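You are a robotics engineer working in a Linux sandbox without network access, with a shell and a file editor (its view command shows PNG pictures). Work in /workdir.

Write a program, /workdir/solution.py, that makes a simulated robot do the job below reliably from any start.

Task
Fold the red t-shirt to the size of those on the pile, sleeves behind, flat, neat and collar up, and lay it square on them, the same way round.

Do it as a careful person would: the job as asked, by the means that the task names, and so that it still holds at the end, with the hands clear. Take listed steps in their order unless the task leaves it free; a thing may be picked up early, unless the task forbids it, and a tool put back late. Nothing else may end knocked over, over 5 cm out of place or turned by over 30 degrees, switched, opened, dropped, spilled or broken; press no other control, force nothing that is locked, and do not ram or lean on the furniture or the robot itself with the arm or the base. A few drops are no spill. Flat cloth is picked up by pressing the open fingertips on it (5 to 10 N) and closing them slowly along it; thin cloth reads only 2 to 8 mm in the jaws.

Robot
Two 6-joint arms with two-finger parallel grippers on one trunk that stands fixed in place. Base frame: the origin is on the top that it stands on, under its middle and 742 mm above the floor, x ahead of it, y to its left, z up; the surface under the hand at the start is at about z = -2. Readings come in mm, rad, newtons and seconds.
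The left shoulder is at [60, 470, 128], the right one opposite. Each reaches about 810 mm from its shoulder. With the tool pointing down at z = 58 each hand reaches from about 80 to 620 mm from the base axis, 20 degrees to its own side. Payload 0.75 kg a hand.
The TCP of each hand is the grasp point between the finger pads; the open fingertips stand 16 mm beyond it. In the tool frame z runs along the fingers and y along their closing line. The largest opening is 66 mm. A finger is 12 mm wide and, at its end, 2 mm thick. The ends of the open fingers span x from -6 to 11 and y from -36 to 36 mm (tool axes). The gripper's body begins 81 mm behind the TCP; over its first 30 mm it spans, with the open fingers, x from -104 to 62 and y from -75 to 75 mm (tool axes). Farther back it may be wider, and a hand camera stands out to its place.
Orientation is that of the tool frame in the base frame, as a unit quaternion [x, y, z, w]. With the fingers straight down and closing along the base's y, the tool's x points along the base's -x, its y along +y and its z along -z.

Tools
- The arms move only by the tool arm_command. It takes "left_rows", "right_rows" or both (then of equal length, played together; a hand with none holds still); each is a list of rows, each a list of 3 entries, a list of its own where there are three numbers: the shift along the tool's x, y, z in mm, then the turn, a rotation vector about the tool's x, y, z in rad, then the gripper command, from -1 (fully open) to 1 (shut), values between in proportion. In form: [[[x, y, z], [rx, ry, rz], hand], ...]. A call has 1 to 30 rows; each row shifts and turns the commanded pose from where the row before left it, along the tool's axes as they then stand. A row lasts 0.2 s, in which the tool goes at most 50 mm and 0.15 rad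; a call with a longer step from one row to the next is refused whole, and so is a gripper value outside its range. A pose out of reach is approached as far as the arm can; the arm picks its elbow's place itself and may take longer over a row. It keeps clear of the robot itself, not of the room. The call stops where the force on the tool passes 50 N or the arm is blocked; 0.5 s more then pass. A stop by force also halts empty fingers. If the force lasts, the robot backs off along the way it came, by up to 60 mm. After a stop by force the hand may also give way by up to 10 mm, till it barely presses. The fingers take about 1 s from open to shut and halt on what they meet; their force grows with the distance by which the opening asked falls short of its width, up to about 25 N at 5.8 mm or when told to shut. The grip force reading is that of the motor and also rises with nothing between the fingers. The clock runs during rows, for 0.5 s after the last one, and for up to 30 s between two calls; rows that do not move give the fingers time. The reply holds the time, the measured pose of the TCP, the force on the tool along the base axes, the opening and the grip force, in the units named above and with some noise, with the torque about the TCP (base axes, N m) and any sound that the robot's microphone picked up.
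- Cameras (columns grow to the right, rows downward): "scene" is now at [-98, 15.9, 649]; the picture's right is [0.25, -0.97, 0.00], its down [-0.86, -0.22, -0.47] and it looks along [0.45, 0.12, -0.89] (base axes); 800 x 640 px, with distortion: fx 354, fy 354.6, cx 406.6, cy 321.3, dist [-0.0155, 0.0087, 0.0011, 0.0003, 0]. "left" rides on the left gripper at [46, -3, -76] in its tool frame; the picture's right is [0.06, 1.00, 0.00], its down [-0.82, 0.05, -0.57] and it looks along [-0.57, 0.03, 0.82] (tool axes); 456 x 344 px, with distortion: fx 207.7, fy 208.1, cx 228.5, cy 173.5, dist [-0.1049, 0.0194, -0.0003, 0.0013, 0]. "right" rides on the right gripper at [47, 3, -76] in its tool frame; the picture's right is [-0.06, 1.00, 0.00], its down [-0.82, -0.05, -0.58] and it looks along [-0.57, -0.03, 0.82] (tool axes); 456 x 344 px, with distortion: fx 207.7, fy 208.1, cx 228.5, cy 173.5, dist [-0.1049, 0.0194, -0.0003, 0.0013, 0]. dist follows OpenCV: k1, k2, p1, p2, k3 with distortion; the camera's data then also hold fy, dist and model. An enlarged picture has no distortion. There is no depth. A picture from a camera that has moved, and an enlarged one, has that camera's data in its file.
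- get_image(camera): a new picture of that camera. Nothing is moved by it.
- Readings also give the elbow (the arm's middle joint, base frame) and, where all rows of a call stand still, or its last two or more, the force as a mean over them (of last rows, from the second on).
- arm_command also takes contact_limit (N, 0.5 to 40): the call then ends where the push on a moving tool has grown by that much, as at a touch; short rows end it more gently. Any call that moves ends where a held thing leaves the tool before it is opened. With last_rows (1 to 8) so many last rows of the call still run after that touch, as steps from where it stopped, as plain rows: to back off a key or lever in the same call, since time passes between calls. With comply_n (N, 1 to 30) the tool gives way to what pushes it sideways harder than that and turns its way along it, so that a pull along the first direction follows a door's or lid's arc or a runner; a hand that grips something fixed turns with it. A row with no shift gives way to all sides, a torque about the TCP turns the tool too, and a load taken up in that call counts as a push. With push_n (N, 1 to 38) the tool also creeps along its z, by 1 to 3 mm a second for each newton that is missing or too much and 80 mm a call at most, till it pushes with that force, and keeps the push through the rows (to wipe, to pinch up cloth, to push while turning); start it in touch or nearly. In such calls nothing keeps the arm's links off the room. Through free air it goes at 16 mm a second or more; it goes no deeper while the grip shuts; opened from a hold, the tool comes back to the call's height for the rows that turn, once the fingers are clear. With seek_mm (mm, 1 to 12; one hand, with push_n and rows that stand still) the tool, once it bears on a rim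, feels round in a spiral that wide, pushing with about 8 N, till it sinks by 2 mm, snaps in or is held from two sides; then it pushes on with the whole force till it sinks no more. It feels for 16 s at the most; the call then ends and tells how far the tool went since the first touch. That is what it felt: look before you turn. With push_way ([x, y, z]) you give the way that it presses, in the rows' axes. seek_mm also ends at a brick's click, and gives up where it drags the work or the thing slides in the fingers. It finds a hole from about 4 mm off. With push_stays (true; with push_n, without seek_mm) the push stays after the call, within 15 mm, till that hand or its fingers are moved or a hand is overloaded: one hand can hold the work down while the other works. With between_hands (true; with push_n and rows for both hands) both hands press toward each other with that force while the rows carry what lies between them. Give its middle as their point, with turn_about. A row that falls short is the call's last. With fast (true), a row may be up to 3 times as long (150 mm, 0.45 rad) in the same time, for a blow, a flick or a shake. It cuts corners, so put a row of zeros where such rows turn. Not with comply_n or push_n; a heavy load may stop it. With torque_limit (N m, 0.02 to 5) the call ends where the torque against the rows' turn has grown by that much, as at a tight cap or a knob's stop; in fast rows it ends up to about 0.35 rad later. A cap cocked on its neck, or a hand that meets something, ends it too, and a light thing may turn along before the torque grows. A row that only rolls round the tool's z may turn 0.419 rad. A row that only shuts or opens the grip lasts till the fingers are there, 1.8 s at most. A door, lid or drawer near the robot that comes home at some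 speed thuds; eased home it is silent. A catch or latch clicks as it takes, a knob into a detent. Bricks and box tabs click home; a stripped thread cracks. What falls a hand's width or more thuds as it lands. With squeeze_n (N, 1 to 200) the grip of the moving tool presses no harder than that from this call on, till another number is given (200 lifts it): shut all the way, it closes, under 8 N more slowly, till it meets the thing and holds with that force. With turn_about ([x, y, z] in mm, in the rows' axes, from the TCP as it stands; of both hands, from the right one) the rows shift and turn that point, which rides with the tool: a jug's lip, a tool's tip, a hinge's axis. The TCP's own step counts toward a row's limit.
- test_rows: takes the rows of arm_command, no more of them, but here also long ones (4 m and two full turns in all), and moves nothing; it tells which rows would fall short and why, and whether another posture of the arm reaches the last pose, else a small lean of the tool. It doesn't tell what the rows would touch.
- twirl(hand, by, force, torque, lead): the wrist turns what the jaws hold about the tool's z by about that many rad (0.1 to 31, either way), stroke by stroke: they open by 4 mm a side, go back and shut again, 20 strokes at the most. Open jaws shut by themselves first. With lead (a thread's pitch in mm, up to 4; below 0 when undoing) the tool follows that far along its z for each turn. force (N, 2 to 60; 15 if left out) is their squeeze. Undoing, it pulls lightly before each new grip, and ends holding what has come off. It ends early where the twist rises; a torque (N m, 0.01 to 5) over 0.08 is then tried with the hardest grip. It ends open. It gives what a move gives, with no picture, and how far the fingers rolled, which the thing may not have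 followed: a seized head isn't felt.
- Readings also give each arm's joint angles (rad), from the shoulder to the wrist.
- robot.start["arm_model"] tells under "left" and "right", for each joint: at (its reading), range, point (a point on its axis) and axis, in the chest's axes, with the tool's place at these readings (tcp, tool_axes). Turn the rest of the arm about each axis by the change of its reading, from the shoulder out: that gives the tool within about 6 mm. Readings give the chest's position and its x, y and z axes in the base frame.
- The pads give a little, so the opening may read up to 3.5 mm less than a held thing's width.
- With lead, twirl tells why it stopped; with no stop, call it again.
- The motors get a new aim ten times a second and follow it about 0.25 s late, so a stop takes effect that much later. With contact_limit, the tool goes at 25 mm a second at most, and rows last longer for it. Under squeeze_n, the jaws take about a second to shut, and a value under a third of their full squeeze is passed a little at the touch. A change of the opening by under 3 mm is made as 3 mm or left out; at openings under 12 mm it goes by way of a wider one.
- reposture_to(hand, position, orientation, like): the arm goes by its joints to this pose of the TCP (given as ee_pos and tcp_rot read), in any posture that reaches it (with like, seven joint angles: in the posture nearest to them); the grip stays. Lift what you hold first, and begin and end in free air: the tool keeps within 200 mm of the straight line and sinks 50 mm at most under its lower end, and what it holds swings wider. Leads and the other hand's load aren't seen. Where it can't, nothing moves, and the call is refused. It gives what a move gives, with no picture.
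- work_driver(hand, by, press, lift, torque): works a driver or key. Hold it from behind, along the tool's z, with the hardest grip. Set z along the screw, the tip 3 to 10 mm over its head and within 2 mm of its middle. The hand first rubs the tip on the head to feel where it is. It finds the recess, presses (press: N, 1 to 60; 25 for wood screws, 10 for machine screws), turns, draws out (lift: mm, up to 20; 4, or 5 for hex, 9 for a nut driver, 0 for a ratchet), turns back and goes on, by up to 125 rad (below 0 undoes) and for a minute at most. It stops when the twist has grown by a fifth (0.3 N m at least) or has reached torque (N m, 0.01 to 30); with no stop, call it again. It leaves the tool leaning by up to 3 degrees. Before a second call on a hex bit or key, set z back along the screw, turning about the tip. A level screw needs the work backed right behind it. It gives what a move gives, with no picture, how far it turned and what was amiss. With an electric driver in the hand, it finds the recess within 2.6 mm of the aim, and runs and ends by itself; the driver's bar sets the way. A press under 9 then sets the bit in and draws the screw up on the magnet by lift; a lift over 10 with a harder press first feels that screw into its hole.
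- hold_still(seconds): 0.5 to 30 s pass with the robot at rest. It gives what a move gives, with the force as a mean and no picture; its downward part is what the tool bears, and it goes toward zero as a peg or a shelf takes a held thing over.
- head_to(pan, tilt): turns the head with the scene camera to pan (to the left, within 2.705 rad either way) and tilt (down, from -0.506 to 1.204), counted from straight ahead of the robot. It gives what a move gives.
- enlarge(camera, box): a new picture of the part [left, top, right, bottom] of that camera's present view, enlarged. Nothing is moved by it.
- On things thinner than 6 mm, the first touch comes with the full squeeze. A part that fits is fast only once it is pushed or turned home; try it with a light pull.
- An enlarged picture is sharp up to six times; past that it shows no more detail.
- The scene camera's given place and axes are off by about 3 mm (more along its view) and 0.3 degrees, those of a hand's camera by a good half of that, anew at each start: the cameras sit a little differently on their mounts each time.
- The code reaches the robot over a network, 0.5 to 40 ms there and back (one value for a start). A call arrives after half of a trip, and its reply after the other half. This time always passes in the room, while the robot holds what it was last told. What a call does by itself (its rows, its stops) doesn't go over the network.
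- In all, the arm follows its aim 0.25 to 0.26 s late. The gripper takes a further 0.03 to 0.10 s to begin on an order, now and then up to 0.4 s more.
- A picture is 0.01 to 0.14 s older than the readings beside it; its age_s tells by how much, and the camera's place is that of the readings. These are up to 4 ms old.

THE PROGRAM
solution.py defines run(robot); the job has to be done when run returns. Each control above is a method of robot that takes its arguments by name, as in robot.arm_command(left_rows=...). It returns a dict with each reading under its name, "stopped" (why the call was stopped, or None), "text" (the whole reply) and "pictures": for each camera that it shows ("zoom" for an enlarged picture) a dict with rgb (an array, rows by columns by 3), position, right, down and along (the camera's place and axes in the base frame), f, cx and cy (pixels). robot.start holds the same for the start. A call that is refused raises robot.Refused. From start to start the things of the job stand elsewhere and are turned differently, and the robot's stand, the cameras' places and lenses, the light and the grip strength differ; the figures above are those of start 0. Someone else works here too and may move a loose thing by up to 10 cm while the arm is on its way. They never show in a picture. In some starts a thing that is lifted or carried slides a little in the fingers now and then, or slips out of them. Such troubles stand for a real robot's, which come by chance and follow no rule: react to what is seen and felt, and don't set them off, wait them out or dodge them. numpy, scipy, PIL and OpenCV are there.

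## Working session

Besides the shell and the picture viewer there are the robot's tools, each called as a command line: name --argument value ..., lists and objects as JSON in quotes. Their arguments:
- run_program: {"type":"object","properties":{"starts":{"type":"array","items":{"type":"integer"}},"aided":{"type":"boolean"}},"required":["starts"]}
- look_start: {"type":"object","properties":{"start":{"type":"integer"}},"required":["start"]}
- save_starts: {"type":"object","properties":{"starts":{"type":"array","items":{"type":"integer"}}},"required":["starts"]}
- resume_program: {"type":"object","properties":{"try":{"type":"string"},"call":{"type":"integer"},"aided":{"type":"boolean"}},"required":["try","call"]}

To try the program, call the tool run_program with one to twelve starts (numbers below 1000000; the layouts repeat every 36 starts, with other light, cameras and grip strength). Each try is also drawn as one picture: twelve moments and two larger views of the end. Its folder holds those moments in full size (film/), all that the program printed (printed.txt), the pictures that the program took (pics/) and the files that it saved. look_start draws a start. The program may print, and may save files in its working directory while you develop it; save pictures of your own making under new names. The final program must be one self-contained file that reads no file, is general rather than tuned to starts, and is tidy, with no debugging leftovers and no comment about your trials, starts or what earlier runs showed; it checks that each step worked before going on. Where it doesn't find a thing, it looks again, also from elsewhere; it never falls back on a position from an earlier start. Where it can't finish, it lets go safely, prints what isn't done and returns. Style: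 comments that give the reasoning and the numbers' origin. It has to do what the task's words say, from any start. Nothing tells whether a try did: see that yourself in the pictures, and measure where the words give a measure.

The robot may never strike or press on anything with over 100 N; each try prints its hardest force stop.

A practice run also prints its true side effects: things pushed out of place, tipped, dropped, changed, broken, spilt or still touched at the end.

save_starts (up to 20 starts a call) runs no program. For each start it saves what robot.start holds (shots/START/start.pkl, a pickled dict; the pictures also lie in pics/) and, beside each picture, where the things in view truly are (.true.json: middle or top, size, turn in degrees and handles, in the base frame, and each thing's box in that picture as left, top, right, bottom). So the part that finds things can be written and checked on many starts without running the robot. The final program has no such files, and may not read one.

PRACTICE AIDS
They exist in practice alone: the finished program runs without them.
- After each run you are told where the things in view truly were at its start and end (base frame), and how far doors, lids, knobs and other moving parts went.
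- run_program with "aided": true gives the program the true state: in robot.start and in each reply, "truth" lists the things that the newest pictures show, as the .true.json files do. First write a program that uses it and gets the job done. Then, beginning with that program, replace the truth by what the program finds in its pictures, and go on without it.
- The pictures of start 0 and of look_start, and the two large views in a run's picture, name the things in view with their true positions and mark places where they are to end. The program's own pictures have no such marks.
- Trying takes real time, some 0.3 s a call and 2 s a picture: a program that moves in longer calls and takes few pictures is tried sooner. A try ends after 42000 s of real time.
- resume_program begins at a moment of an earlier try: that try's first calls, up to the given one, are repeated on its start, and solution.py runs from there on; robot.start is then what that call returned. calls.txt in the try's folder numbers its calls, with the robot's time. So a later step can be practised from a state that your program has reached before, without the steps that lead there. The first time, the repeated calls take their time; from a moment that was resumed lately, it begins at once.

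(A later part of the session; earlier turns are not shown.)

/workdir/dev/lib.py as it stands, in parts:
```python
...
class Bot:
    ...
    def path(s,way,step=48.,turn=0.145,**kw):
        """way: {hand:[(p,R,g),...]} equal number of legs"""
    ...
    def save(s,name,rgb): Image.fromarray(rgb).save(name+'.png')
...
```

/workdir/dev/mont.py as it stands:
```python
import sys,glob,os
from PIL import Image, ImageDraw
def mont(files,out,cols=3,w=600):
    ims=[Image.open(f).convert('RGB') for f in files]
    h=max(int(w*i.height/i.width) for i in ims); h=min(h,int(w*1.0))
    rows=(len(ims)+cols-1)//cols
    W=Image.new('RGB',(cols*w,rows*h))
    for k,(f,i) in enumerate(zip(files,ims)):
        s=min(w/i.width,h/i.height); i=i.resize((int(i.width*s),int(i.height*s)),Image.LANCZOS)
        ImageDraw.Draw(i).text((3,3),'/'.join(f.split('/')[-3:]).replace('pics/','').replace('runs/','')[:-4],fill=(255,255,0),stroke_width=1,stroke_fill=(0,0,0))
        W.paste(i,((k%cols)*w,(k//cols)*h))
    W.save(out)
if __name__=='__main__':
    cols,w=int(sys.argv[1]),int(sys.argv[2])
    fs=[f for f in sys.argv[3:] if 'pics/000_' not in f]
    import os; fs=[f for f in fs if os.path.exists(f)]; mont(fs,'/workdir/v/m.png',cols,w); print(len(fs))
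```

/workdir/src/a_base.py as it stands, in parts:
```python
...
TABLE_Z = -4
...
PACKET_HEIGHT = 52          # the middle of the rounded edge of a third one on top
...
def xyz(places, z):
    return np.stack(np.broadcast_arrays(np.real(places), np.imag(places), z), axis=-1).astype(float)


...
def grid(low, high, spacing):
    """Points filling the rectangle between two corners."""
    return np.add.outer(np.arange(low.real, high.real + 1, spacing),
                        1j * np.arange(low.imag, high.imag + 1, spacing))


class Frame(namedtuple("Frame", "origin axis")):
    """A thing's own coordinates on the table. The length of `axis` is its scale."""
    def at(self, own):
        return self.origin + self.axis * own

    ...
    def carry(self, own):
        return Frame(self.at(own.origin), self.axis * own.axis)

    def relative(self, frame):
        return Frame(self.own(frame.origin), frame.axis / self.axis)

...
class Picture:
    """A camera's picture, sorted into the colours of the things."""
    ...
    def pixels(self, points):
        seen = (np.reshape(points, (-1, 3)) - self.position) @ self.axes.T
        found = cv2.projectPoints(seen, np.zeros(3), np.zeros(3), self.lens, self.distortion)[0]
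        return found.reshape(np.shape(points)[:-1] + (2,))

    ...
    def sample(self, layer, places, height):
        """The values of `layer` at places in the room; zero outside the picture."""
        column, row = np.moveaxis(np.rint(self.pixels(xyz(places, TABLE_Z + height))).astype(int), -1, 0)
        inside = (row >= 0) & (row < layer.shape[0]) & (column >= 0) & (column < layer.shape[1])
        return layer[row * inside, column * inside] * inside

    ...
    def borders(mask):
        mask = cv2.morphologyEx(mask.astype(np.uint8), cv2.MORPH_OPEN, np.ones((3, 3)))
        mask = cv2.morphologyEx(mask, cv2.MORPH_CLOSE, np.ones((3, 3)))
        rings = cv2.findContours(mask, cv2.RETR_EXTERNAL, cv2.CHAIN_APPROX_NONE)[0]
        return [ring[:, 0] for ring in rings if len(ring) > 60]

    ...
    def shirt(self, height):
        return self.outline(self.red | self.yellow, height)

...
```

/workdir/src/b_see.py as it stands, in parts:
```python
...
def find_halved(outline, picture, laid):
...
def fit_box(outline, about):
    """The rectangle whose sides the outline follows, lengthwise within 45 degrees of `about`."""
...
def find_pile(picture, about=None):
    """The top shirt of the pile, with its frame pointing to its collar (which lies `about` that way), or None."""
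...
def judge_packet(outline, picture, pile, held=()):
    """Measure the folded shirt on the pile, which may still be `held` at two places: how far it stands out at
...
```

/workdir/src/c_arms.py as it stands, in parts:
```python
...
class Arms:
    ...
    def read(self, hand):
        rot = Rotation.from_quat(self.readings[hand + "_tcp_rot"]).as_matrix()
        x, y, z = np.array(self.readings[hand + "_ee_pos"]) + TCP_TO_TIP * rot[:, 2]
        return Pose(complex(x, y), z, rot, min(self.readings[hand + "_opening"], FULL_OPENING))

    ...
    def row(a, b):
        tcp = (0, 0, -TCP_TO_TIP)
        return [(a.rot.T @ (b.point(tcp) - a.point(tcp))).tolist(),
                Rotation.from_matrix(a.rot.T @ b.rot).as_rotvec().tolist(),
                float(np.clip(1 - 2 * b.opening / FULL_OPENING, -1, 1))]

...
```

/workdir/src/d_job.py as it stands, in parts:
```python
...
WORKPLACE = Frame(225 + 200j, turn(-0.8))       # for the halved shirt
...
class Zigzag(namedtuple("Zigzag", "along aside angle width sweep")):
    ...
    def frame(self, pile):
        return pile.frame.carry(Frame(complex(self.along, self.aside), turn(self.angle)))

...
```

run_program --starts '[304,305,306,307,308,309,310,311,312,313,314,315]'

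```text
start 304: the program ran to its end; ended at 580 s after 447 calls; force stops 0; side effects: none; picture: runs/054_start304/film.png
truly, at the start (base frame, mm): red t-shirt middle [125.0, 138.0, 16.0], its own corners (two of the hem, then the upper outer ends) [[137.0, 153.0, -8.0], [72.0, 139.0, -8.0], [31.0, 129.0, -4.0], [216.0, 178.0, -8.0]], the middle of its top edge [16.0, 174.0, -8.0], 24% lying open; folded green t-shirt middle [272.0, -209.0, 20.0]; folded blue t-shirt middle [272.0, -201.0, 1.0]; blue washing tub middle [411.0, 602.0, 26.0], turned -5.0 degrees
truly, at the end (base frame, mm): red t-shirt middle [257.0, -210.0, 40.0], its own corners (two of the hem, then the upper outer ends) [[290.0, -128.0, 31.0], [354.0, -171.0, 31.0], [253.0, -163.0, 30.0], [311.0, -210.0, 41.0]], the middle of its top edge [333.0, -148.0, 35.0], 27% lying open; blue washing tub middle [411.0, 602.0, 26.0], turned -5.0 degrees
Attempt 1 failed: the hem did not come to lie at the shoulders.
The red t-shirt lies folded on the pile.

start 305: the program ran to its end; ended at 1219 s after 1034 calls; force stops 0; side effects: none; picture: runs/054_start305/film.png
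truly, at the start (base frame, mm): red t-shirt middle [357.0, 84.0, 24.0], its own corners (two of the hem, then the upper outer ends) [[354.0, 103.0, -1.0], [320.0, 46.0, -1.0], [298.0, 9.0, 3.0], [390.0, 178.0, -1.0]], the middle of its top edge [256.0, 29.0, -1.0], 24% lying open; folded green t-shirt middle [344.0, -420.0, 28.0]; folded blue t-shirt middle [351.0, -414.0, 8.0]; blue washing tub middle [569.0, 512.0, 33.0], turned -6.0 degrees
truly, at the end (base frame, mm): red t-shirt middle [286.0, 153.0, 9.0], its own corners (two of the hem, then the upper outer ends) [[403.0, 119.0, 0.0], [321.0, 38.0, -1.0], [147.0, 6.0, 0.0], [340.0, 137.0, -1.0]], the middle of its top edge [370.0, 98.0, 9.0], 40% lying open; folded green t-shirt middle [347.0, -427.0, 26.0]; folded blue t-shirt middle [347.0, -424.0, 7.0]; blue washing tub middle [569.0, 512.0, 33.0], turned -6.0 degrees
Attempt 1 failed: the shirt would not lie neatly: its length is wrong.
Attempt 2 failed: the shirt would not lie neatly: its length is wrong.
Attempt 3 failed: the shirt would not lie neatly: its length is wrong.
Attempt 4 failed: the shirt would not lie neatly: its length is wrong.
Attempt 5 failed: the shirt would not lie neatly: its length is wrong.
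Not done: the shirt would not lie neatly: its length is wrong.

start 306: the program ran to its end; ended at 283 s after 215 calls; force stops 0; side effects: none; picture: runs/054_start306/film.png
truly, at the start (base frame, mm): red t-shirt middle [209.0, 167.0, 19.0], its own corners (two of the hem, then the upper outer ends) [[218.0, 184.0, -6.0], [157.0, 157.0, -6.0], [118.0, 140.0, -2.0], [290.0, 223.0, -6.0]], the middle of its top edge [95.0, 180.0, -5.0], 23% lying open; blue washing tub middle [428.0, 585.0, 28.0], turned -7.0 degrees; folded green t-shirt middle [96.0, -234.0, 23.0]; folded blue t-shirt middle [104.0, -231.0, 3.0]
truly, at the end (base frame, mm): red t-shirt middle [96.0, -223.0, 42.0], its own corners (two of the hem, then the upper outer ends) [[204.0, -228.0, 34.0], [129.0, -287.0, 49.0], [131.0, -209.0, 31.0], [131.0, -262.0, 43.0]], the middle of its top edge [200.0, -257.0, 45.0], 29% lying open; blue washing tub middle [428.0, 585.0, 28.0], turned -7.0 degrees
The red t-shirt lies folded on the pile.

start 307: the program ran to its end; ended at 239 s after 184 calls; force stops 0; side effects: none; picture: runs/054_start307/film.png
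truly, at the start (base frame, mm): red t-shirt middle [195.0, 25.0, 21.0], its own corners (two of the hem, then the upper outer ends) [[197.0, 44.0, -3.0], [148.0, -1.0, -3.0], [117.0, -30.0, 1.0], [254.0, 105.0, -3.0]], the middle of its top edge [82.0, 2.0, -3.0], 24% lying open; folded green t-shirt middle [223.0, -266.0, 25.0]; folded blue t-shirt middle [231.0, -263.0, 6.0]; blue washing tub middle [461.0, 475.0, 31.0], turned -7.0 degrees
truly, at the end (base frame, mm): red t-shirt middle [231.0, -275.0, 45.0], its own corners (two of the hem, then the upper outer ends) [[352.0, -274.0, 33.0], [309.0, -336.0, 41.0], [283.0, -261.0, 32.0], [286.0, -300.0, 48.0]], the middle of its top edge [315.0, -333.0, 45.0], 27% lying open; blue washing tub middle [461.0, 475.0, 31.0], turned -7.0 degrees; folded green t-shirt middle [227.0, -278.0, 23.0]; folded blue t-shirt middle [234.0, -276.0, 5.0]
The red t-shirt lies folded on the pile.

start 308: the program ran to its end; ended at 278 s after 220 calls; force stops 0; side effects: none; picture: runs/054_start308/film.png
truly, at the start (base frame, mm): red t-shirt middle [213.0, -23.0, 20.0], its own corners (two of the hem, then the upper outer ends) [[227.0, -10.0, -5.0], [160.0, -13.0, -4.0], [118.0, -16.0, 0.0], [309.0, 1.0, -5.0]], the middle of its top edge [111.0, 30.0, -4.0], 24% lying open; folded green t-shirt middle [326.0, -415.0, 24.0]; folded blue t-shirt middle [334.0, -414.0, 4.0]; blue washing tub middle [516.0, 401.0, 29.0], turned -14.0 degrees
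truly, at the end (base frame, mm): red t-shirt middle [313.0, -393.0, 46.0], its own corners (two of the hem, then the upper outer ends) [[416.0, -451.0, 36.0], [388.0, -463.0, 36.0], [369.0, -383.0, 33.0], [309.0, -404.0, 53.0]], the middle of its top edge [400.0, -454.0, 46.0], 28% lying open; folded green t-shirt middle [322.0, -405.0, 22.0]; folded blue t-shirt middle [329.0, -405.0, 4.0]; blue washing tub middle [519.0, 404.0, 29.0], turned -14.0 degrees
The red t-shirt lies folded on the pile.

start 309: the program ran to its end; ended at 216 s after 173 calls; force stops 0; side effects: none; picture: runs/054_start309/film.png
truly, at the start (base frame, mm): red t-shirt middle [410.0, 114.0, 21.0], its own corners (two of the hem, then the upper outer ends) [[419.0, 130.0, -3.0], [358.0, 105.0, -3.0], [319.0, 88.0, 1.0], [493.0, 169.0, -3.0]], the middle of its top edge [297.0, 129.0, -3.0], 24% lying open; folded green t-shirt middle [252.0, -213.0, 25.0]; folded blue t-shirt middle [259.0, -209.0, 6.0]; blue washing tub middle [572.0, 639.0, 31.0], turned -4.0 degrees
truly, at the end (base frame, mm): red t-shirt middle [249.0, -193.0, 48.0], its own corners (two of the hem, then the upper outer ends) [[352.0, -193.0, 37.0], [329.0, -238.0, 38.0], [296.0, -176.0, 35.0], [305.0, -195.0, 51.0]], the middle of its top edge [349.0, -225.0, 56.0], 29% lying open; blue washing tub middle [572.0, 639.0, 31.0], turned -4.0 degrees
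The red t-shirt lies folded on the pile.

start 310: the program ran to its end; ended at 403 s after 308 calls; force stops 1, the hardest at 54 N; side effects: none; picture: runs/054_start310/film.png
truly, at the start (base frame, mm): red t-shirt middle [191.0, 75.0, 18.0], its own corners (two of the hem, then the upper outer ends) [[192.0, 94.0, -7.0], [146.0, 46.0, -7.0], [118.0, 15.0, -3.0], [244.0, 158.0, -7.0]], the middle of its top edge [81.0, 44.0, -7.0], 24% lying open; folded green t-shirt middle [264.0, -243.0, 22.0]; folded blue t-shirt middle [267.0, -235.0, 2.0]; blue washing tub middle [522.0, 472.0, 27.0], turned -16.0 degrees
truly, at the end (base frame, mm): red t-shirt middle [255.0, -250.0, 41.0], its own corners (two of the hem, then the upper outer ends) [[345.0, -168.0, 31.0], [343.0, -222.0, 33.0], [254.0, -212.0, 29.0], [303.0, -244.0, 48.0]], the middle of its top edge [352.0, -227.0, 49.0], 27% lying open; blue washing tub middle [522.0, 472.0, 27.0], turned -16.0 degrees; folded green t-shirt middle [261.0, -247.0, 20.0]; folded blue t-shirt middle [262.0, -242.0, 1.0]
Attempt 1 failed: a move was stopped in row 8 (left hand): the force on the tool passed its limit at 54 N.
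The red t-shirt lies folded on the pile.

start 311: the program ran to its end; ended at 300 s after 236 calls; force stops 0; side effects: yd pile was pushed out of place; yd pile was pushed out of place; picture: runs/054_start311/film.png
truly, at the start (base frame, mm): red t-shirt middle [313.0, 13.0, 23.0], its own corners (two of the hem, then the upper outer ends) [[323.0, 29.0, -2.0], [259.0, 9.0, -2.0], [219.0, -5.0, 2.0], [400.0, 60.0, -2.0]], the middle of its top edge [201.0, 39.0, -2.0], 24% lying open; folded green t-shirt middle [160.0, -261.0, 27.0]; folded blue t-shirt middle [168.0, -257.0, 7.0]
truly, at the end (base frame, mm): red t-shirt middle [267.0, -238.0, 46.0], its own corners (two of the hem, then the upper outer ends) [[384.0, -236.0, 45.0], [363.0, -325.0, 34.0], [319.0, -214.0, 33.0], [272.0, -278.0, 46.0]], the middle of its top edge [347.0, -284.0, 47.0], 28% lying open; folded green t-shirt middle [272.0, -241.0, 25.0]; folded blue t-shirt middle [279.0, -238.0, 6.0]; blue washing tub middle [628.0, 490.0, 32.0], turned -16.0 degrees
Not done: the pile is not back in its place.

start 312: the program ran to its end; ended at 238 s after 185 calls; force stops 0; side effects: none; picture: runs/054_start312/film.png
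truly, at the start (base frame, mm): red t-shirt middle [449.0, 64.0, 24.0], its own corners (two of the hem, then the upper outer ends) [[455.0, 82.0, 0.0], [399.0, 45.0, 0.0], [365.0, 21.0, 4.0], [519.0, 134.0, 0.0]], the middle of its top edge [335.0, 57.0, 0.0], 24% lying open; folded green t-shirt middle [392.0, -374.0, 29.0]; folded blue t-shirt middle [400.0, -372.0, 9.0]
truly, at the end (base frame, mm): red t-shirt middle [364.0, -380.0, 48.0], its own corners (two of the hem, then the upper outer ends) [[467.0, -412.0, 41.0], [441.0, -469.0, 48.0], [387.0, -330.0, 38.0], [375.0, -418.0, 51.0]], the middle of its top edge [441.0, -444.0, 52.0], 28% lying open; folded green t-shirt middle [379.0, -381.0, 26.0]; folded blue t-shirt middle [386.0, -378.0, 8.0]
The red t-shirt lies folded on the pile.

start 313: the program ran to its end; ended at 242 s after 196 calls; force stops 0; side effects: none; picture: runs/054_start313/film.png
truly, at the start (base frame, mm): red t-shirt middle [220.0, 123.0, 16.0], its own corners (two of the hem, then the upper outer ends) [[219.0, 141.0, -9.0], [179.0, 88.0, -8.0], [155.0, 54.0, -4.0], [263.0, 212.0, -9.0]], the middle of its top edge [114.0, 78.0, -8.0], 24% lying open; folded green t-shirt middle [282.0, -297.0, 20.0]; folded blue t-shirt middle [289.0, -293.0, 0.0]; blue washing tub middle [452.0, 538.0, 25.0], turned -11.0 degrees
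truly, at the end (base frame, mm): red t-shirt middle [267.0, -290.0, 40.0], its own corners (two of the hem, then the upper outer ends) [[371.0, -281.0, 35.0], [380.0, -360.0, 35.0], [298.0, -247.0, 28.0], [290.0, -315.0, 36.0]], the middle of its top edge [366.0, -304.0, 38.0], 26% lying open; blue washing tub middle [452.0, 538.0, 25.0], turned -11.0 degrees; folded green t-shirt middle [275.0, -292.0, 19.0]; folded blue t-shirt middle [282.0, -289.0, 0.0]
The red t-shirt lies folded on the pile.

start 314: the program ran to its end; ended at 688 s after 522 calls; force stops 0; side effects: none; picture: runs/054_start314/film.png
truly, at the start (base frame, mm): red t-shirt middle [293.0, 5.0, 17.0], its own corners (two of the hem, then the upper outer ends) [[302.0, 21.0, -7.0], [240.0, -3.0, -7.0], [201.0, -19.0, -3.0], [376.0, 58.0, -8.0]], the middle of its top edge [179.0, 23.0, -7.0], 24% lying open; folded green t-shirt middle [321.0, -346.0, 21.0]; folded blue t-shirt middle [329.0, -343.0, 1.0]
truly, at the end (base frame, mm): red t-shirt middle [310.0, -347.0, 38.0], its own corners (two of the hem, then the upper outer ends) [[423.0, -371.0, 39.0], [389.0, -410.0, 24.0], [360.0, -324.0, 26.0], [316.0, -377.0, 40.0]], the middle of its top edge [407.0, -391.0, 44.0], 27% lying open; folded green t-shirt middle [329.0, -351.0, 17.0]; folded blue t-shirt middle [335.0, -348.0, 0.0]
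Attempt 1 failed: the hem did not come to lie at the shoulders.
Attempt 2 failed: the shirt is on the pile, but something sticks out.
Attempt 3 failed: the fingers did not find the table.
The red t-shirt lies folded on the pile.

start 315: the program ran to its end; ended at 208 s after 164 calls; force stops 0; side effects: none; picture: runs/054_start315/film.png
truly, at the start (base frame, mm): red t-shirt middle [286.0, -16.0, 25.0], its own corners (two of the hem, then the upper outer ends) [[291.0, 2.0, 1.0], [237.0, -38.0, 1.0], [204.0, -63.0, 5.0], [353.0, 57.0, 1.0]], the middle of its top edge [172.0, -28.0, 1.0], 24% lying open; folded green t-shirt middle [363.0, -328.0, 30.0]; folded blue t-shirt middle [371.0, -326.0, 10.0]; blue washing tub middle [558.0, 472.0, 35.0], turned -11.0 degrees
truly, at the end (base frame, mm): red t-shirt middle [343.0, -312.0, 50.0], its own corners (two of the hem, then the upper outer ends) [[451.0, -333.0, 41.0], [416.0, -369.0, 41.0], [382.0, -291.0, 37.0], [369.0, -340.0, 57.0]], the middle of its top edge [436.0, -366.0, 62.0], 28% lying open; folded green t-shirt middle [346.0, -317.0, 28.0]; folded blue t-shirt middle [353.0, -314.0, 9.0]; blue washing tub middle [558.0, 472.0, 35.0], turned -11.0 degrees
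The red t-shirt lies folded on the pile.
```

```bash
cd /workdir; cp solution.py sol_054.py; cp -r src src_v054; ls runs/054_start311 runs/054_start311/film; ls runs/054_start311/pics | head -8; ls runs/054_start305/pics | wc -l; tail -8 runs/054_start311/calls.txt | cut -c1-200; cat runs/054_start311/pics/$(ls runs/054_start311/pics | grep json | tail -1); cat dev/pic.py
```

```text
runs/054_start311:
calls.txt
film
film.png
pics
printed.txt
solution.py

runs/054_start311/film:
00_0s.png
01_29s.png
02_47s.png
03_71s.png
04_92s.png
05_129s.png
06_150s.png
07_191s.png
08_220s.png
09_251s.png
10_283s.png
11_300s.png
000_left.json
000_left.png
000_right.json
000_right.png
000_scene.json
000_scene.png
005_scene.json
005_scene.png
810
229 289.2 s get_image
230 289.4 s enlarge
231 293.4 s arm_command
232 294.8 s arm_command
233 294.8 s get_image
234 294.9 s enlarge
235 298.8 s arm_command
236 300.1 s arm_command
{"position": [-88.2, 10.7, 658.3], "right": [0.1483, -0.9889, 0.0], "down": [-0.8046, -0.1207, -0.5815], "along": [0.575, 0.0863, -0.8136], "f": 1497.8, "cx": -270.8, "cy": 96.5, "age_s": 0.03}"""pic.py RUNDIR CALL... : file names of the pictures taken by these calls"""
import sys,glob
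d=sys.argv[1]; calls=[int(l.split()[0]) for l in open(d+'/calls.txt') if 'get_image' in l or 'enlarge' in l]
fs=sorted((f for f in glob.glob(d+'/pics/*.png') if '/000_' not in f),key=lambda f:int(f.split('/')[-1].split('_')[0]))
print(*[fs[calls.index(int(c))] for c in sys.argv[2:]])
```

View /workdir/runs/054_start311/film.png

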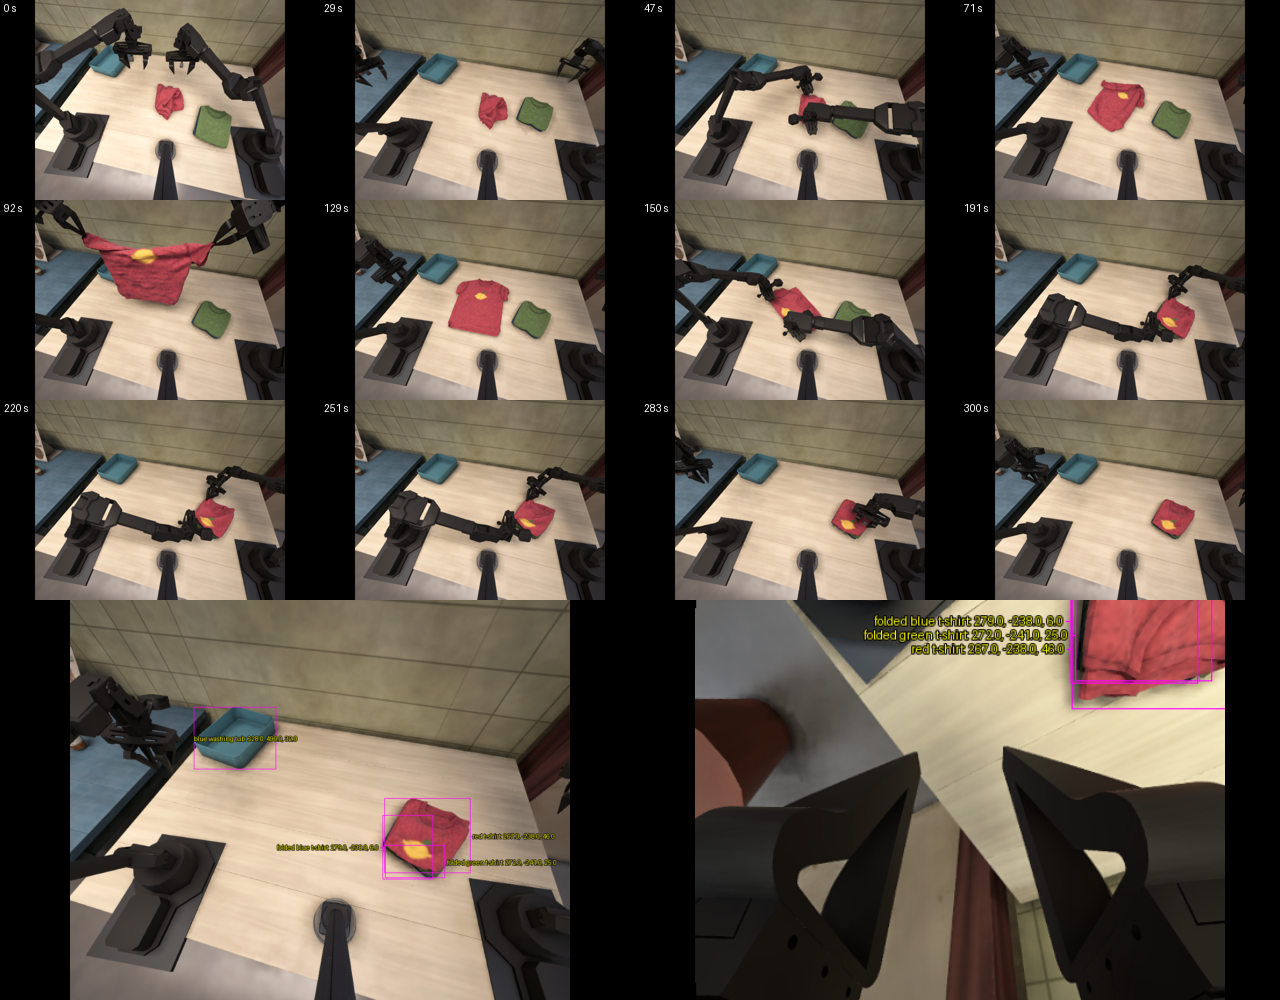

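```bash
cd /workdir && cat > dev/un.py <<'EOF'
"""un.py RUNDIR... : measure an unaided run from its saved pictures; top views go to /tmp/un/<start>_<n>.png"""
import glob,json,sys,os
exec(''.join(open(f).read() for f in sorted(glob.glob('/workdir/src/[a-y]_*.py'))))
from PIL import Image
os.makedirs('/tmp/un',exist_ok=True)
def load(f):
    d=json.load(open(f[:-4]+'.json')); d['rgb']=np.array(Image.open(f).convert('RGB')); return d
def c2(z): return f"({z.real:.0f},{z.imag:.0f})"
def top(p,raw,F,lo,hi,h,s=1):
    G=F.at(grid(lo,hi,s))[::-1,::-1]; px=p.pixels(xyz(G,TABLE_Z+h)).astype(np.float32); return cv2.remap(raw['rgb'],px[...,0],px[...,1],1).copy()
def walk(d):
    """yields (kind, picture number, raw, picture, result)"""
    pile=topbox=None
    for f in sorted(glob.glob(d+'/pics/*zoom*.png'),key=lambda f:int(os.path.basename(f).split('_')[0])):
        n=int(os.path.basename(f).split('_')[0]); raw=load(f); p=Picture(raw); h,w=p.red.shape; mid=(slice(h//3,2*h//3),slice(w//3,2*w//3))
        if p.green[mid].mean()>.5:
            pile=find_pile(p,pile and pile.frame.axis); topbox=None; yield 'pile',n,raw,p,pile; continue
        o=p.shirt(PACKET_HEIGHT)
        if o is None: continue
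        if topbox and o.area<60000 and abs(o.points.mean()-topbox.frame.origin)<260 and o.points.mean().imag<-100:
            b=fit_box(o,topbox.frame.axis); pile=pile._replace(frame=b.frame.carry(topbox.frame.relative(pile.frame)))
        if abs(o.points.mean()-pile.frame.origin)<80:
            held=p.sample(p.black,pile.frame.at(grid(-150+50j,-110+110j,5)),PACKET_HEIGHT).mean()>.5
            k=judge_packet(o,p,pile,list(pile.frame.at(np.array([-105+80j,105+80j]))) if held else ()); topbox=None if held else k.box
            yield 'held' if held else 'free',n,raw,p,(pile,k)
        else:
            topbox=None; o=p.shirt(6)
            if 60000<o.area<105000 and abs(o.points.mean()-WORKPLACE.at(95))<60:
                try: yield 'half',n,raw,p,find_halved(o,p,WORKPLACE); continue
                except Failed: pass
            yield 'open',n,raw,p,p.shirt(3)
if __name__=='__main__':
  for d in sys.argv[1:]:
    s=d.split('start')[-1]; print('==',s); os.system(f'rm -f /tmp/un/{s}_*'); last=None
    for kind,n,raw,p,r in walk(d):
        if kind=='pile':
            if not last or abs(last.frame.origin-r.frame.origin)>6: print(n,'pile',c2(r.frame.origin),f'{np.degrees(np.angle(r.frame.axis)):.0f} {r.length:.0f}x{r.width:.0f}')
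            last=r; continue
        if kind in('held','free'):
            pile,k=r; print(n,kind,f'{k.box.length:.0f}x{k.box.width:.0f} col {k.aside:.0f}',k.overhangs.round().astype(int).tolist(),' '.join(f'{a}{v*100:.0f}' for a,v in zip('LWEABJSCV',k.faults.values()) if v>.55))
            im=top(p,raw,pile.frame,-150-130j,149+129j,PACKET_HEIGHT); cv2.rectangle(im,(int(130-pile.width/2),int(150-pile.length/2)),(int(130+pile.width/2),int(150+pile.length/2)),(0,200,0),1)
        elif kind=='half':
            print(n,'half',c2(r.collar),f'lead {r.lead:.0f}'); im=top(p,raw,r.frame,-130-260j,370+260j,6,1.7)
        else: im=top(p,raw,Frame(330+100j,1),-330-330j,330+330j,3,2.2)
        Image.fromarray(im).save(f'/tmp/un/{s}_{n:03d}{kind}.png')
EOF
ls runs/054_start311/pics | sed -n 9,14p; python3 dev/un.py runs/054_start311 runs/054_start305
```

```text
006_zoom.json
006_zoom.png
007_scene.json
007_scene.png
008_zoom.json
008_zoom.png
== 311
6 pile (160,-266) -18 217x182
18 pile (319,-275) -21 208x184
32 pile (276,-247) -27 208x184
145 half (210,-1) lead 36
170 held 214x197 col 2 [13, 9, 17, 15, 8, -2, -9, -5] L83 E69
184 held 224x181 col -12 [17, 26, -3, -3, 8, 0, -2, 1] L139 E106 J65
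198 held 213x197 col 3 [7, 15, 11, 4, 8, 4, 5, 4] L93 W62 E61 J59
212 held 223x181 col -2 [6, 20, -3, -6, 2, 6, 1, 1] L106 E81 A56
226 held 223x189 col -1 [2, 12, 11, 0, 8, 6, -2, 0] L83
240 held 220x184 col -4 [0, 11, 6, -6, 0, 3, -4, 2] 
249 free 226x191 col -2 [-6, 5, 7, -7, -2, 11, -5, 2] L62 A59
251 free 226x191 col -2 [-6, 5, 7, -7, -2, 11, -5, 2] L62 A58
255 free 226x191 col -2 [-6, 5, 7, -7, -2, 11, -5, 2] L62 A58
== 305
6 pile (316,-425) -102 173x168
13 pile (335,-428) -99 172x206
25 pile (282,-236) -122 214x169
161 half (224,-8) lead 10
187 free 221x217 col -9 [6, 8, 29, 11, -3, -8, 54, 16] W333 E215 A152 J152 V109
201 free 194x216 col 3 [-16, -29, -4, 8, -1, -5, 50, 36] L68 W229 E199 B64 S86 V71
215 free 200x215 col 11 [-11, -20, -3, 14, -5, -7, 47, 33] L61 W241 E187 A67 S79 V84
229 free 195x216 col 10 [-11, -20, -4, 16, -3, -7, 49, 32] W261 E196 A83 S68 V75
243 free 194x214 col 13 [-7, -24, -3, 20, -2, -7, 39, 22] W233 E154 A90 J69 S67 V97
257 free 199x216 col 2 [-11, -17, 2, 16, -1, -5, 42, 39] W230 E166 A56 S65 V87
271 free 198x216 col 15 [-15, -23, -3, 19, 0, -6, 42, 27] L58 W245 E169 A87 S71 V90
283 half (213,15) lead 2
287 half (212,14) lead 3
340 half (217,-0) lead 20
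364 free 230x204 col 2 [13, 16, 24, 8, -1, -5, 52, 9] L60 W302 E206 A171 J147 V93
378 free 204x192 col 2 [-17, -15, -5, 3, 2, 1, 55, 25] W231 E219 A120 J141 V66
392 free 210x189 col -1 [-8, -7, -4, 10, 3, -2, 46, 19] W225 E186 A110 J109 V74
406 free 208x188 col -10 [-14, -9, -10, 12, 4, -1, 53, 23] W259 E211 A121 J150 V79
420 free 202x189 col -12 [-19, -15, -5, 12, 5, -2, 47, 20] W234 E187 A108 J143 V75
434 free 204x192 col -23 [-12, -12, -2, 11, 4, -6, 45, 18] W223 E181 A108 J82 C86 V60
448 free 205x194 col -11 [-9, -10, 2, 13, 3, -5, 43, 16] W221 E170 A104 J73 V106
528 half (220,-5) lead 14
551 free 232x220 col 5 [9, 15, 37, 13, 1, -4, 54, 11] L61 W362 E214 A169 J102 S71 V84
565 free 213x199 col 7 [-5, -2, -2, 6, 2, 0, 61, 26] W270 E246 A141 J140 V88
579 free 202x198 col 3 [-15, -9, -5, 11, 0, -4, 52, 31] W252 E209 A84 J91 V86
593 free 203x204 col 13 [-13, -12, 5, 14, 9, -2, 50, 23] W255 E198 A105 J81 V83
607 free 205x206 col 11 [-9, -4, 9, 16, 7, -7, 45, 21] W246 E182 A96 J85 V87
621 free 202x206 col 13 [-17, -13, 1, 11, 9, -2, 47, 29] W231 E187 A72 J69 V77
635 free 201x205 col 1 [-10, -9, 9, 17, 6, -6, 49, 20] W262 E195 A116 J104 V78
646 half (211,15) lead -8
650 half (211,15) lead 12
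719 half (208,-19) lead 27
743 free 240x188 col -0 [18, 29, 7, 13, -4, -9, 42, 6] L102 W222 E168 A143 J184 V87
757 free 205x183 col -6 [-9, -8, -19, 2, 8, -3, 50, 20] W209 E202 A120 J207 V86
771 free 201x187 col -3 [-11, -13, -5, 8, 8, -4, 34, 15] W168 E137 A78 J175 V92
785 free 200x182 col -6 [-14, -12, -14, 7, 4, -3, 37, 20] W176 E148 A84 J202 V111
799 free 197x186 col -8 [-20, -15, -8, 9, 6, -6, 34, 16] W172 E136 A73 J170 V102
813 free 207x189 col -10 [-6, -7, 1, 1, 7, -3, 37, 14] W154 E149 A95 J128 V84
827 free 203x188 col -12 [-7, -10, -1, 6, 4, -5, 36, 11] W167 E145 A103 J127 V68
927 half (214,-10) lead 16
952 free 221x202 col 4 [9, 9, 27, 3, 1, -9, 41, 17] W273 E163 A96 V70
966 free 207x200 col 3 [-7, -1, -4, 4, 3, -4, 39, 28] W173 E157 J60 V70
980 free 201x193 col 3 [-12, -10, -4, 6, 7, -2, 35, 19] W164 E141 A64 J74 V107
994 free 203x196 col -0 [-8, -12, 0, 6, 9, -3, 37, 19] W172 E147 A72 J79 V104
1008 free 194x198 col -4 [-16, -18, 0, 6, 7, -4, 31, 20] W148 E123 J65 V103
1022 free 208x195 col -4 [-3, -6, 2, 5, 7, -1, 35, 15] W159 E138 A80 J58 V85
1036 free 199x203 col -7 [-12, -11, -1, 8, 4, -3, 34, 18] W171 E138 A64 V67
1048 half (203,11) lead 34
1057 pile (318,-428) -106 161x166
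```

```bash
cd /workdir && cat > /tmp/a.py <<'EOF'
__name__='x'
exec(open('dev/un.py').read())
fs=[]
for n in ('005_scene','006_zoom','013_zoom','025_zoom'):
    raw=load(f'runs/054_start305/pics/{n}.png'); p=Picture(raw); im=raw['rgb'].copy()
    for r in p.borders(p.green): cv2.polylines(im,[r],True,(0,0,255),2)
    Image.fromarray(im).save(f'/tmp/q_{n}.png')
EOF
python3 /tmp/a.py; python3 dev/mont.py 3 560 /tmp/q_0* /tmp/un/305_201free.png runs/054_start305/film/11*
```

```text
6
```

View /workdir/v/m.png

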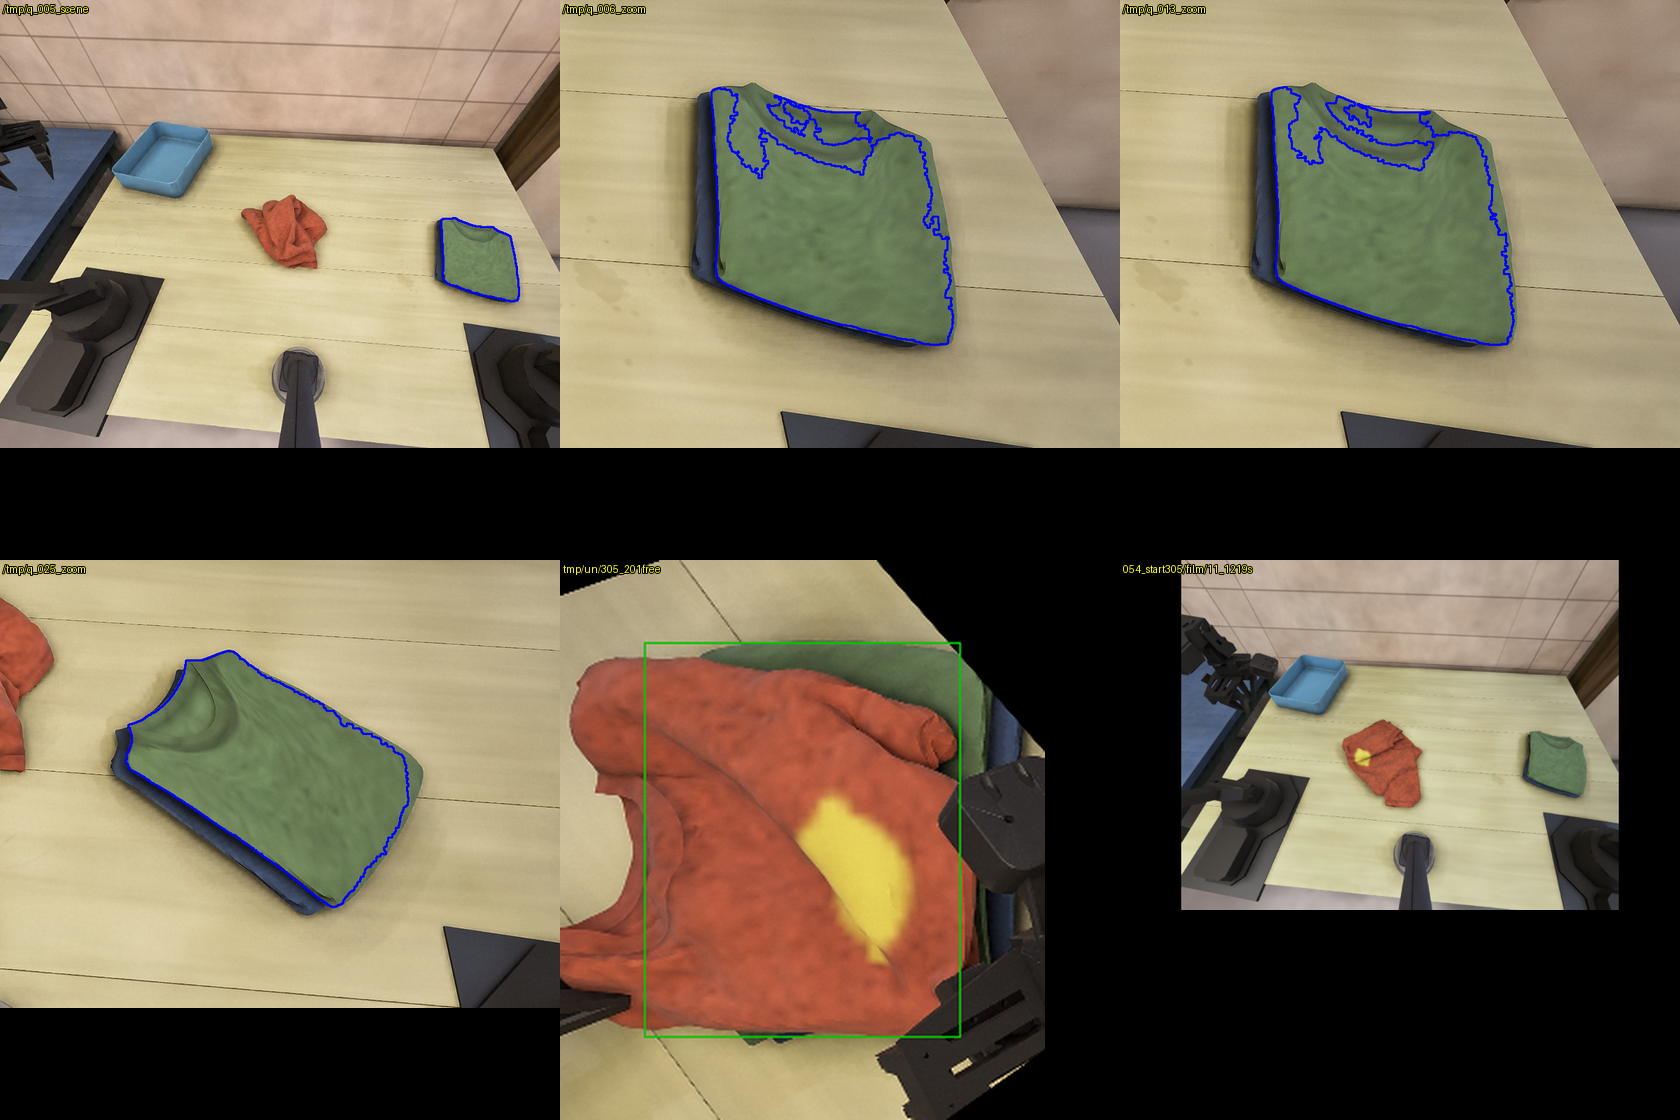

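```bash
cd /workdir && cat dev/t_col2.py; ls shots | wc -l; ls shots/200 shots/200/pics; cat shots/200/pics/*scene.true.json | head -c 1500; df -h /workdir | tail -1
```

```text
import glob,pickle,sys,json
from PIL import Image
exec(''.join(open(f).read() for f in sorted(glob.glob('/workdir/src/[a-y]_*.py'))))
exec(open('dev/t_colour.py').read().split('seen=set()')[0].split('\n',2)[2])
R=[];ims={}
for d in sorted(glob.glob('shots/*'),key=lambda d:int(d[6:])):
    raw=pickle.load(open(d+'/start.pkl','rb'))['pictures']['scene']; T=json.load(open(d+'/pics/000_scene.true.json')); T=T if isinstance(T,list) else T.get('things')
    p=Picture(raw); n,w=norm(raw); row=[int(d[6:])]
    for name,z,mask in(('red',40,p.red),('green',36,p.green)):
        t=next((t for t in T if name in t['name']),None)
        if not t: row+=[np.nan]*4; continue
        P=complex(*t['centre'][:2])+grid(-40-40j,40+40j,4).ravel(); v=np.array([p.sample(n[...,k],P,z) for k in range(3)]).T; ok=v.max(1)>.4
        row+=[*np.median(v[ok],0),p.sample(mask,P,z)[ok].mean()] if ok.sum()>100 else [np.nan]*4
    P=grid(130-300j,560+330j,4).ravel(); o=p.shirt(10); g=p.outline(p.green,26)
    for q in(o,g):
        if q: P=P[~q.covers(P)&(q.distance(P)>8)]
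    row+=[p.sample(m,P,0).mean() for m in(p.red,p.yellow,p.green)]
    R.append(row); im=raw['rgb'].copy()
    for m,c in((p.red,(255,0,0)),(p.yellow,(255,255,0)),(p.green,(0,255,0))): im[m]=c
    ims[row[0]]=np.hstack([raw['rgb'],im])
R=np.array(R); np.set_printoptions(precision=2,suppress=True,linewidth=200)
def st(n,v):
    i=np.argsort(v); i=i[np.isfinite(v[i])]; print(n,' '.join(f'{v[k]:.3f}({R[k,0]:.0f})' for k in np.r_[i[:4],i[len(i)//2],i[-4:]]))
print()
st('red r/g',R[:,1]/R[:,2]);st('red r/b',R[:,1]/R[:,3]);st('red g/b',R[:,2]/R[:,3]);st('red g',R[:,2]);st('red hit',R[:,4]);st('green g/r',R[:,6]/R[:,5]);st('green g/b',R[:,6]/R[:,7]);st('green g',R[:,6]);st('green hit',R[:,8]);st('false red',R[:,9]);st('false yellow',R[:,10]);st('false green',R[:,11])
for k in sys.argv[1:]: Image.fromarray(ims[int(k)]).save(f'/tmp/c{k}.png')
116
shots/200:
pics
start.pkl

shots/200/pics:
000_left.json
000_left.png
000_left.true.json
000_right.json
000_right.png
000_right.true.json
000_scene.json
000_scene.png
000_scene.true.json
{"time_s": 0.0, "things": [{"name": "red t-shirt", "centre": [213.0, -23.0, 20.0], "corners": [[129.0, -105.0, 0.0], [253.0, -115.0, 25.0], [339.0, 22.0, 2.0], [132.0, 58.0, 2.0]], "top_z": 67.0, "own_corners": [[227.0, -10.0, -5.0], [160.0, -13.0, -4.0], [118.0, -16.0, 0.0], [309.0, 1.0, -5.0]], "lies_open": 0.24, "neck": [111.0, 30.0, -4.0], "box": [318, 330, 418, 462]}, {"name": "folded green t-shirt", "centre": [326.0, -415.0, 24.0], "corners": [[192.0, -400.0, 24.0], [337.0, -544.0, 30.0], [453.0, -398.0, 32.0], [279.0, -291.0, 25.0]], "top_z": 35.0, "box": [470, 248, 562, 335]}, {"name": "folded blue t-shirt", "centre": [334.0, -414.0, 4.0], "corners": [[202.0, -393.0, 6.0], [339.0, -542.0, 11.0], [461.0, -402.0, 12.0], [294.0, -288.0, 7.0]], "top_z":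 14.0, "box": [465, 254, 541, 338]}, {"name": "blue washing tub", "centre": [516.0, 401.0, 29.0], "size": [270.0, 220.0, 70.0], "yaw": -14.0, "tilt": 0, "foot_top_z": [-6.0, 64.0], "box": [73, 251, 205, 375]}]}/dev/vda        252G   16G   67G  19% /
```

save_starts --starts '[1000,1001,1002,1003,1004,1005,1006,1007,1008,1009,1010,1011,1012,1013,1014,1015,1016,1017,1018,305]'

```text
shots/1000: start.pkl, pics/000_scene.true.json, pics/000_right.true.json, pics/000_left.true.json
shots/1001: start.pkl, pics/000_scene.true.json, pics/000_right.true.json, pics/000_left.true.json
shots/1002: start.pkl, pics/000_scene.true.json, pics/000_right.true.json, pics/000_left.true.json
shots/1003: start.pkl, pics/000_scene.true.json, pics/000_right.true.json, pics/000_left.true.json
shots/1004: start.pkl, pics/000_scene.true.json, pics/000_right.true.json, pics/000_left.true.json
shots/1005: start.pkl, pics/000_scene.true.json, pics/000_right.true.json, pics/000_left.true.json
shots/1006: start.pkl, pics/000_scene.true.json, pics/000_right.true.json, pics/000_left.true.json
shots/1007: start.pkl, pics/000_scene.true.json, pics/000_right.true.json, pics/000_left.true.json
shots/1008: start.pkl, pics/000_scene.true.json, pics/000_right.true.json, pics/000_left.true.json
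shots/1009: start.pkl, pics/000_scene.true.json, pics/000_right.true.json, pics/000_left.true.json
shots/1010: start.pkl, pics/000_scene.true.json, pics/000_right.true.json, pics/000_left.true.json
shots/1011: start.pkl, pics/000_scene.true.json, pics/000_right.true.json, pics/000_left.true.json
shots/1012: start.pkl, pics/000_scene.true.json, pics/000_right.true.json, pics/000_left.true.json
shots/1013: start.pkl, pics/000_scene.true.json, pics/000_right.true.json, pics/000_left.true.json
shots/1014: start.pkl, pics/000_scene.true.json, pics/000_right.true.json, pics/000_left.true.json
shots/1015: start.pkl, pics/000_scene.true.json, pics/000_right.true.json, pics/000_left.true.json
shots/1016: start.pkl, pics/000_scene.true.json, pics/000_right.true.json, pics/000_left.true.json
shots/1017: start.pkl, pics/000_scene.true.json, pics/000_right.true.json, pics/000_left.true.json
shots/1018: start.pkl, pics/000_scene.true.json, pics/000_right.true.json, pics/000_left.true.json
shots/305: start.pkl, pics/000_scene.true.json, pics/000_right.true.json, pics/000_left.true.json
```

save_starts --starts '[1020,1021,1022,1023,1024,1025,1026,1027,1028,1029,1030,1031,1032,1033,1034,1035,1036,1037,1038,1039]'

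```text
shots/1020: start.pkl, pics/000_scene.true.json, pics/000_right.true.json, pics/000_left.true.json
shots/1021: start.pkl, pics/000_scene.true.json, pics/000_right.true.json, pics/000_left.true.json
shots/1022: start.pkl, pics/000_scene.true.json, pics/000_right.true.json, pics/000_left.true.json
shots/1023: start.pkl, pics/000_scene.true.json, pics/000_right.true.json, pics/000_left.true.json
shots/1024: start.pkl, pics/000_scene.true.json, pics/000_right.true.json, pics/000_left.true.json
shots/1025: start.pkl, pics/000_scene.true.json, pics/000_right.true.json, pics/000_left.true.json
shots/1026: start.pkl, pics/000_scene.true.json, pics/000_right.true.json, pics/000_left.true.json
shots/1027: start.pkl, pics/000_scene.true.json, pics/000_right.true.json, pics/000_left.true.json
shots/1028: start.pkl, pics/000_scene.true.json, pics/000_right.true.json, pics/000_left.true.json
shots/1029: start.pkl, pics/000_scene.true.json, pics/000_right.true.json, pics/000_left.true.json
shots/1030: start.pkl, pics/000_scene.true.json, pics/000_right.true.json, pics/000_left.true.json
shots/1031: start.pkl, pics/000_scene.true.json, pics/000_right.true.json, pics/000_left.true.json
shots/1032: start.pkl, pics/000_scene.true.json, pics/000_right.true.json, pics/000_left.true.json
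shots/1033: start.pkl, pics/000_scene.true.json, pics/000_right.true.json, pics/000_left.true.json
shots/1034: start.pkl, pics/000_scene.true.json, pics/000_right.true.json, pics/000_left.true.json
shots/1035: start.pkl, pics/000_scene.true.json, pics/000_right.true.json, pics/000_left.true.json
shots/1036: start.pkl, pics/000_scene.true.json, pics/000_right.true.json, pics/000_left.true.json
shots/1037: start.pkl, pics/000_scene.true.json, pics/000_right.true.json, pics/000_left.true.json
shots/1038: start.pkl, pics/000_scene.true.json, pics/000_right.true.json, pics/000_left.true.json
shots/1039: start.pkl, pics/000_scene.true.json, pics/000_right.true.json, pics/000_left.true.json
```

save_starts --starts '[1040,1041,1042,1043,1044,1045,1046,1047,1048,1049,1050,1051,1052,1053,1054,1055,1056,1057,1058,1059]'

```text
shots/1040: start.pkl, pics/000_scene.true.json, pics/000_right.true.json, pics/000_left.true.json
shots/1041: start.pkl, pics/000_scene.true.json, pics/000_right.true.json, pics/000_left.true.json
shots/1042: start.pkl, pics/000_scene.true.json, pics/000_right.true.json, pics/000_left.true.json
shots/1043: start.pkl, pics/000_scene.true.json, pics/000_right.true.json, pics/000_left.true.json
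shots/1044: start.pkl, pics/000_scene.true.json, pics/000_right.true.json, pics/000_left.true.json
shots/1045: start.pkl, pics/000_scene.true.json, pics/000_right.true.json, pics/000_left.true.json
shots/1046: start.pkl, pics/000_scene.true.json, pics/000_right.true.json, pics/000_left.true.json
shots/1047: start.pkl, pics/000_scene.true.json, pics/000_right.true.json, pics/000_left.true.json
shots/1048: start.pkl, pics/000_scene.true.json, pics/000_right.true.json, pics/000_left.true.json
shots/1049: start.pkl, pics/000_scene.true.json, pics/000_right.true.json, pics/000_left.true.json
shots/1050: start.pkl, pics/000_scene.true.json, pics/000_right.true.json, pics/000_left.true.json
shots/1051: start.pkl, pics/000_scene.true.json, pics/000_right.true.json, pics/000_left.true.json
shots/1052: start.pkl, pics/000_scene.true.json, pics/000_right.true.json, pics/000_left.true.json
shots/1053: start.pkl, pics/000_scene.true.json, pics/000_right.true.json, pics/000_left.true.json
shots/1054: start.pkl, pics/000_scene.true.json, pics/000_right.true.json, pics/000_left.true.json
shots/1055: start.pkl, pics/000_scene.true.json, pics/000_right.true.json, pics/000_left.true.json
shots/1056: start.pkl, pics/000_scene.true.json, pics/000_right.true.json, pics/000_left.true.json
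shots/1057: start.pkl, pics/000_scene.true.json, pics/000_right.true.json, pics/000_left.true.json
shots/1058: start.pkl, pics/000_scene.true.json, pics/000_right.true.json, pics/000_left.true.json
shots/1059: start.pkl, pics/000_scene.true.json, pics/000_right.true.json, pics/000_left.true.json
```

```bash
cd /workdir && cat > dev/t_col3.py <<'EOF'
"""log-chroma of each thing's pixels over all shots, balanced and raw -> /tmp/chroma.pkl and a scatter"""
import glob,pickle,sys,json
from PIL import Image
exec(''.join(open(f).read() for f in sorted(glob.glob('/workdir/src/[a-y]_*.py'))))
R=[]
for d in sorted(glob.glob('shots/*'),key=lambda d:int(d[6:])):
    raw=pickle.load(open(d+'/start.pkl','rb'))['pictures']['scene']; T=json.load(open(d+'/pics/000_scene.true.json'))['things']
    p=Picture(raw); rgb=cv2.GaussianBlur(raw['rgb'].astype(np.float32),(0,0),.8)+4
    top,bottom=rgb.max(2),rgb.min(2); pale=(bottom>.6*np.percentile(bottom,97))&(np.abs(np.log(rgb[...,0]/rgb[...,1]))<.25); row={'s':int(d[6:]),'white':np.median(rgb[pale],0)}
    S=lambda P,z:np.array([p.sample(rgb[...,k],P,z) for k in range(3)]).T
    v=S(grid(130-300j,560+330j,10).ravel(),0); v=v[v.min(1)>.6*np.percentile(v.min(1),90)]; row['table']=np.median(v,0); row['tablepx']=v[::20]
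    for name,z in(('red',40),('green',36),('tub',25)):
        t=next((t for t in T if name in t['name']),None)
        if not t: continue
        r={'red':35,'green':58,'tub':70}[name]; v=S(complex(*t['centre'][:2])+grid(-r-1j*r,r+1j*r,6).ravel(),z); v=v[(v/row['table']).max(1)>.42]
        if len(v)>100: row[name]=np.median(v,0); row[name+'px']=v
    R.append(row)
pickle.dump(R,open('/tmp/chroma.pkl','wb'))
W=560; im=np.full((W,3*W,3),255,np.uint8)
for i,(ref,pw) in enumerate((('table',0),('table',.5),('table',1))):
    P=lambda v:(int(i*W+W*.58+250*np.log(v[1]/v[0])),int(W/2-250*np.log(v[1]/v[2])))
    for x in np.arange(-1.2,1,.2):
        cv2.line(im,P([np.exp(-x),1,.3]),P([np.exp(-x),1,3]),(0,0,0) if abs(x)<.01 else (220,)*3); cv2.line(im,P([.45,1,np.exp(-x)]),P([3.5,1,np.exp(-x)]),(0,0,0) if abs(x)<.01 else (220,)*3)
    for r in R:
        for k,c in(('red',(255,0,0)),('green',(0,160,0)),('tub',(0,100,255)),('table',(150,120,0)),('white',(0,0,0))):
            if k in r: cv2.circle(im,P(r[k]/r[ref]**pw),2,c,-1)
Image.fromarray(im).save('v/chroma.png')
EOF
python3 dev/t_col3.py
```

```text
(no output)
```

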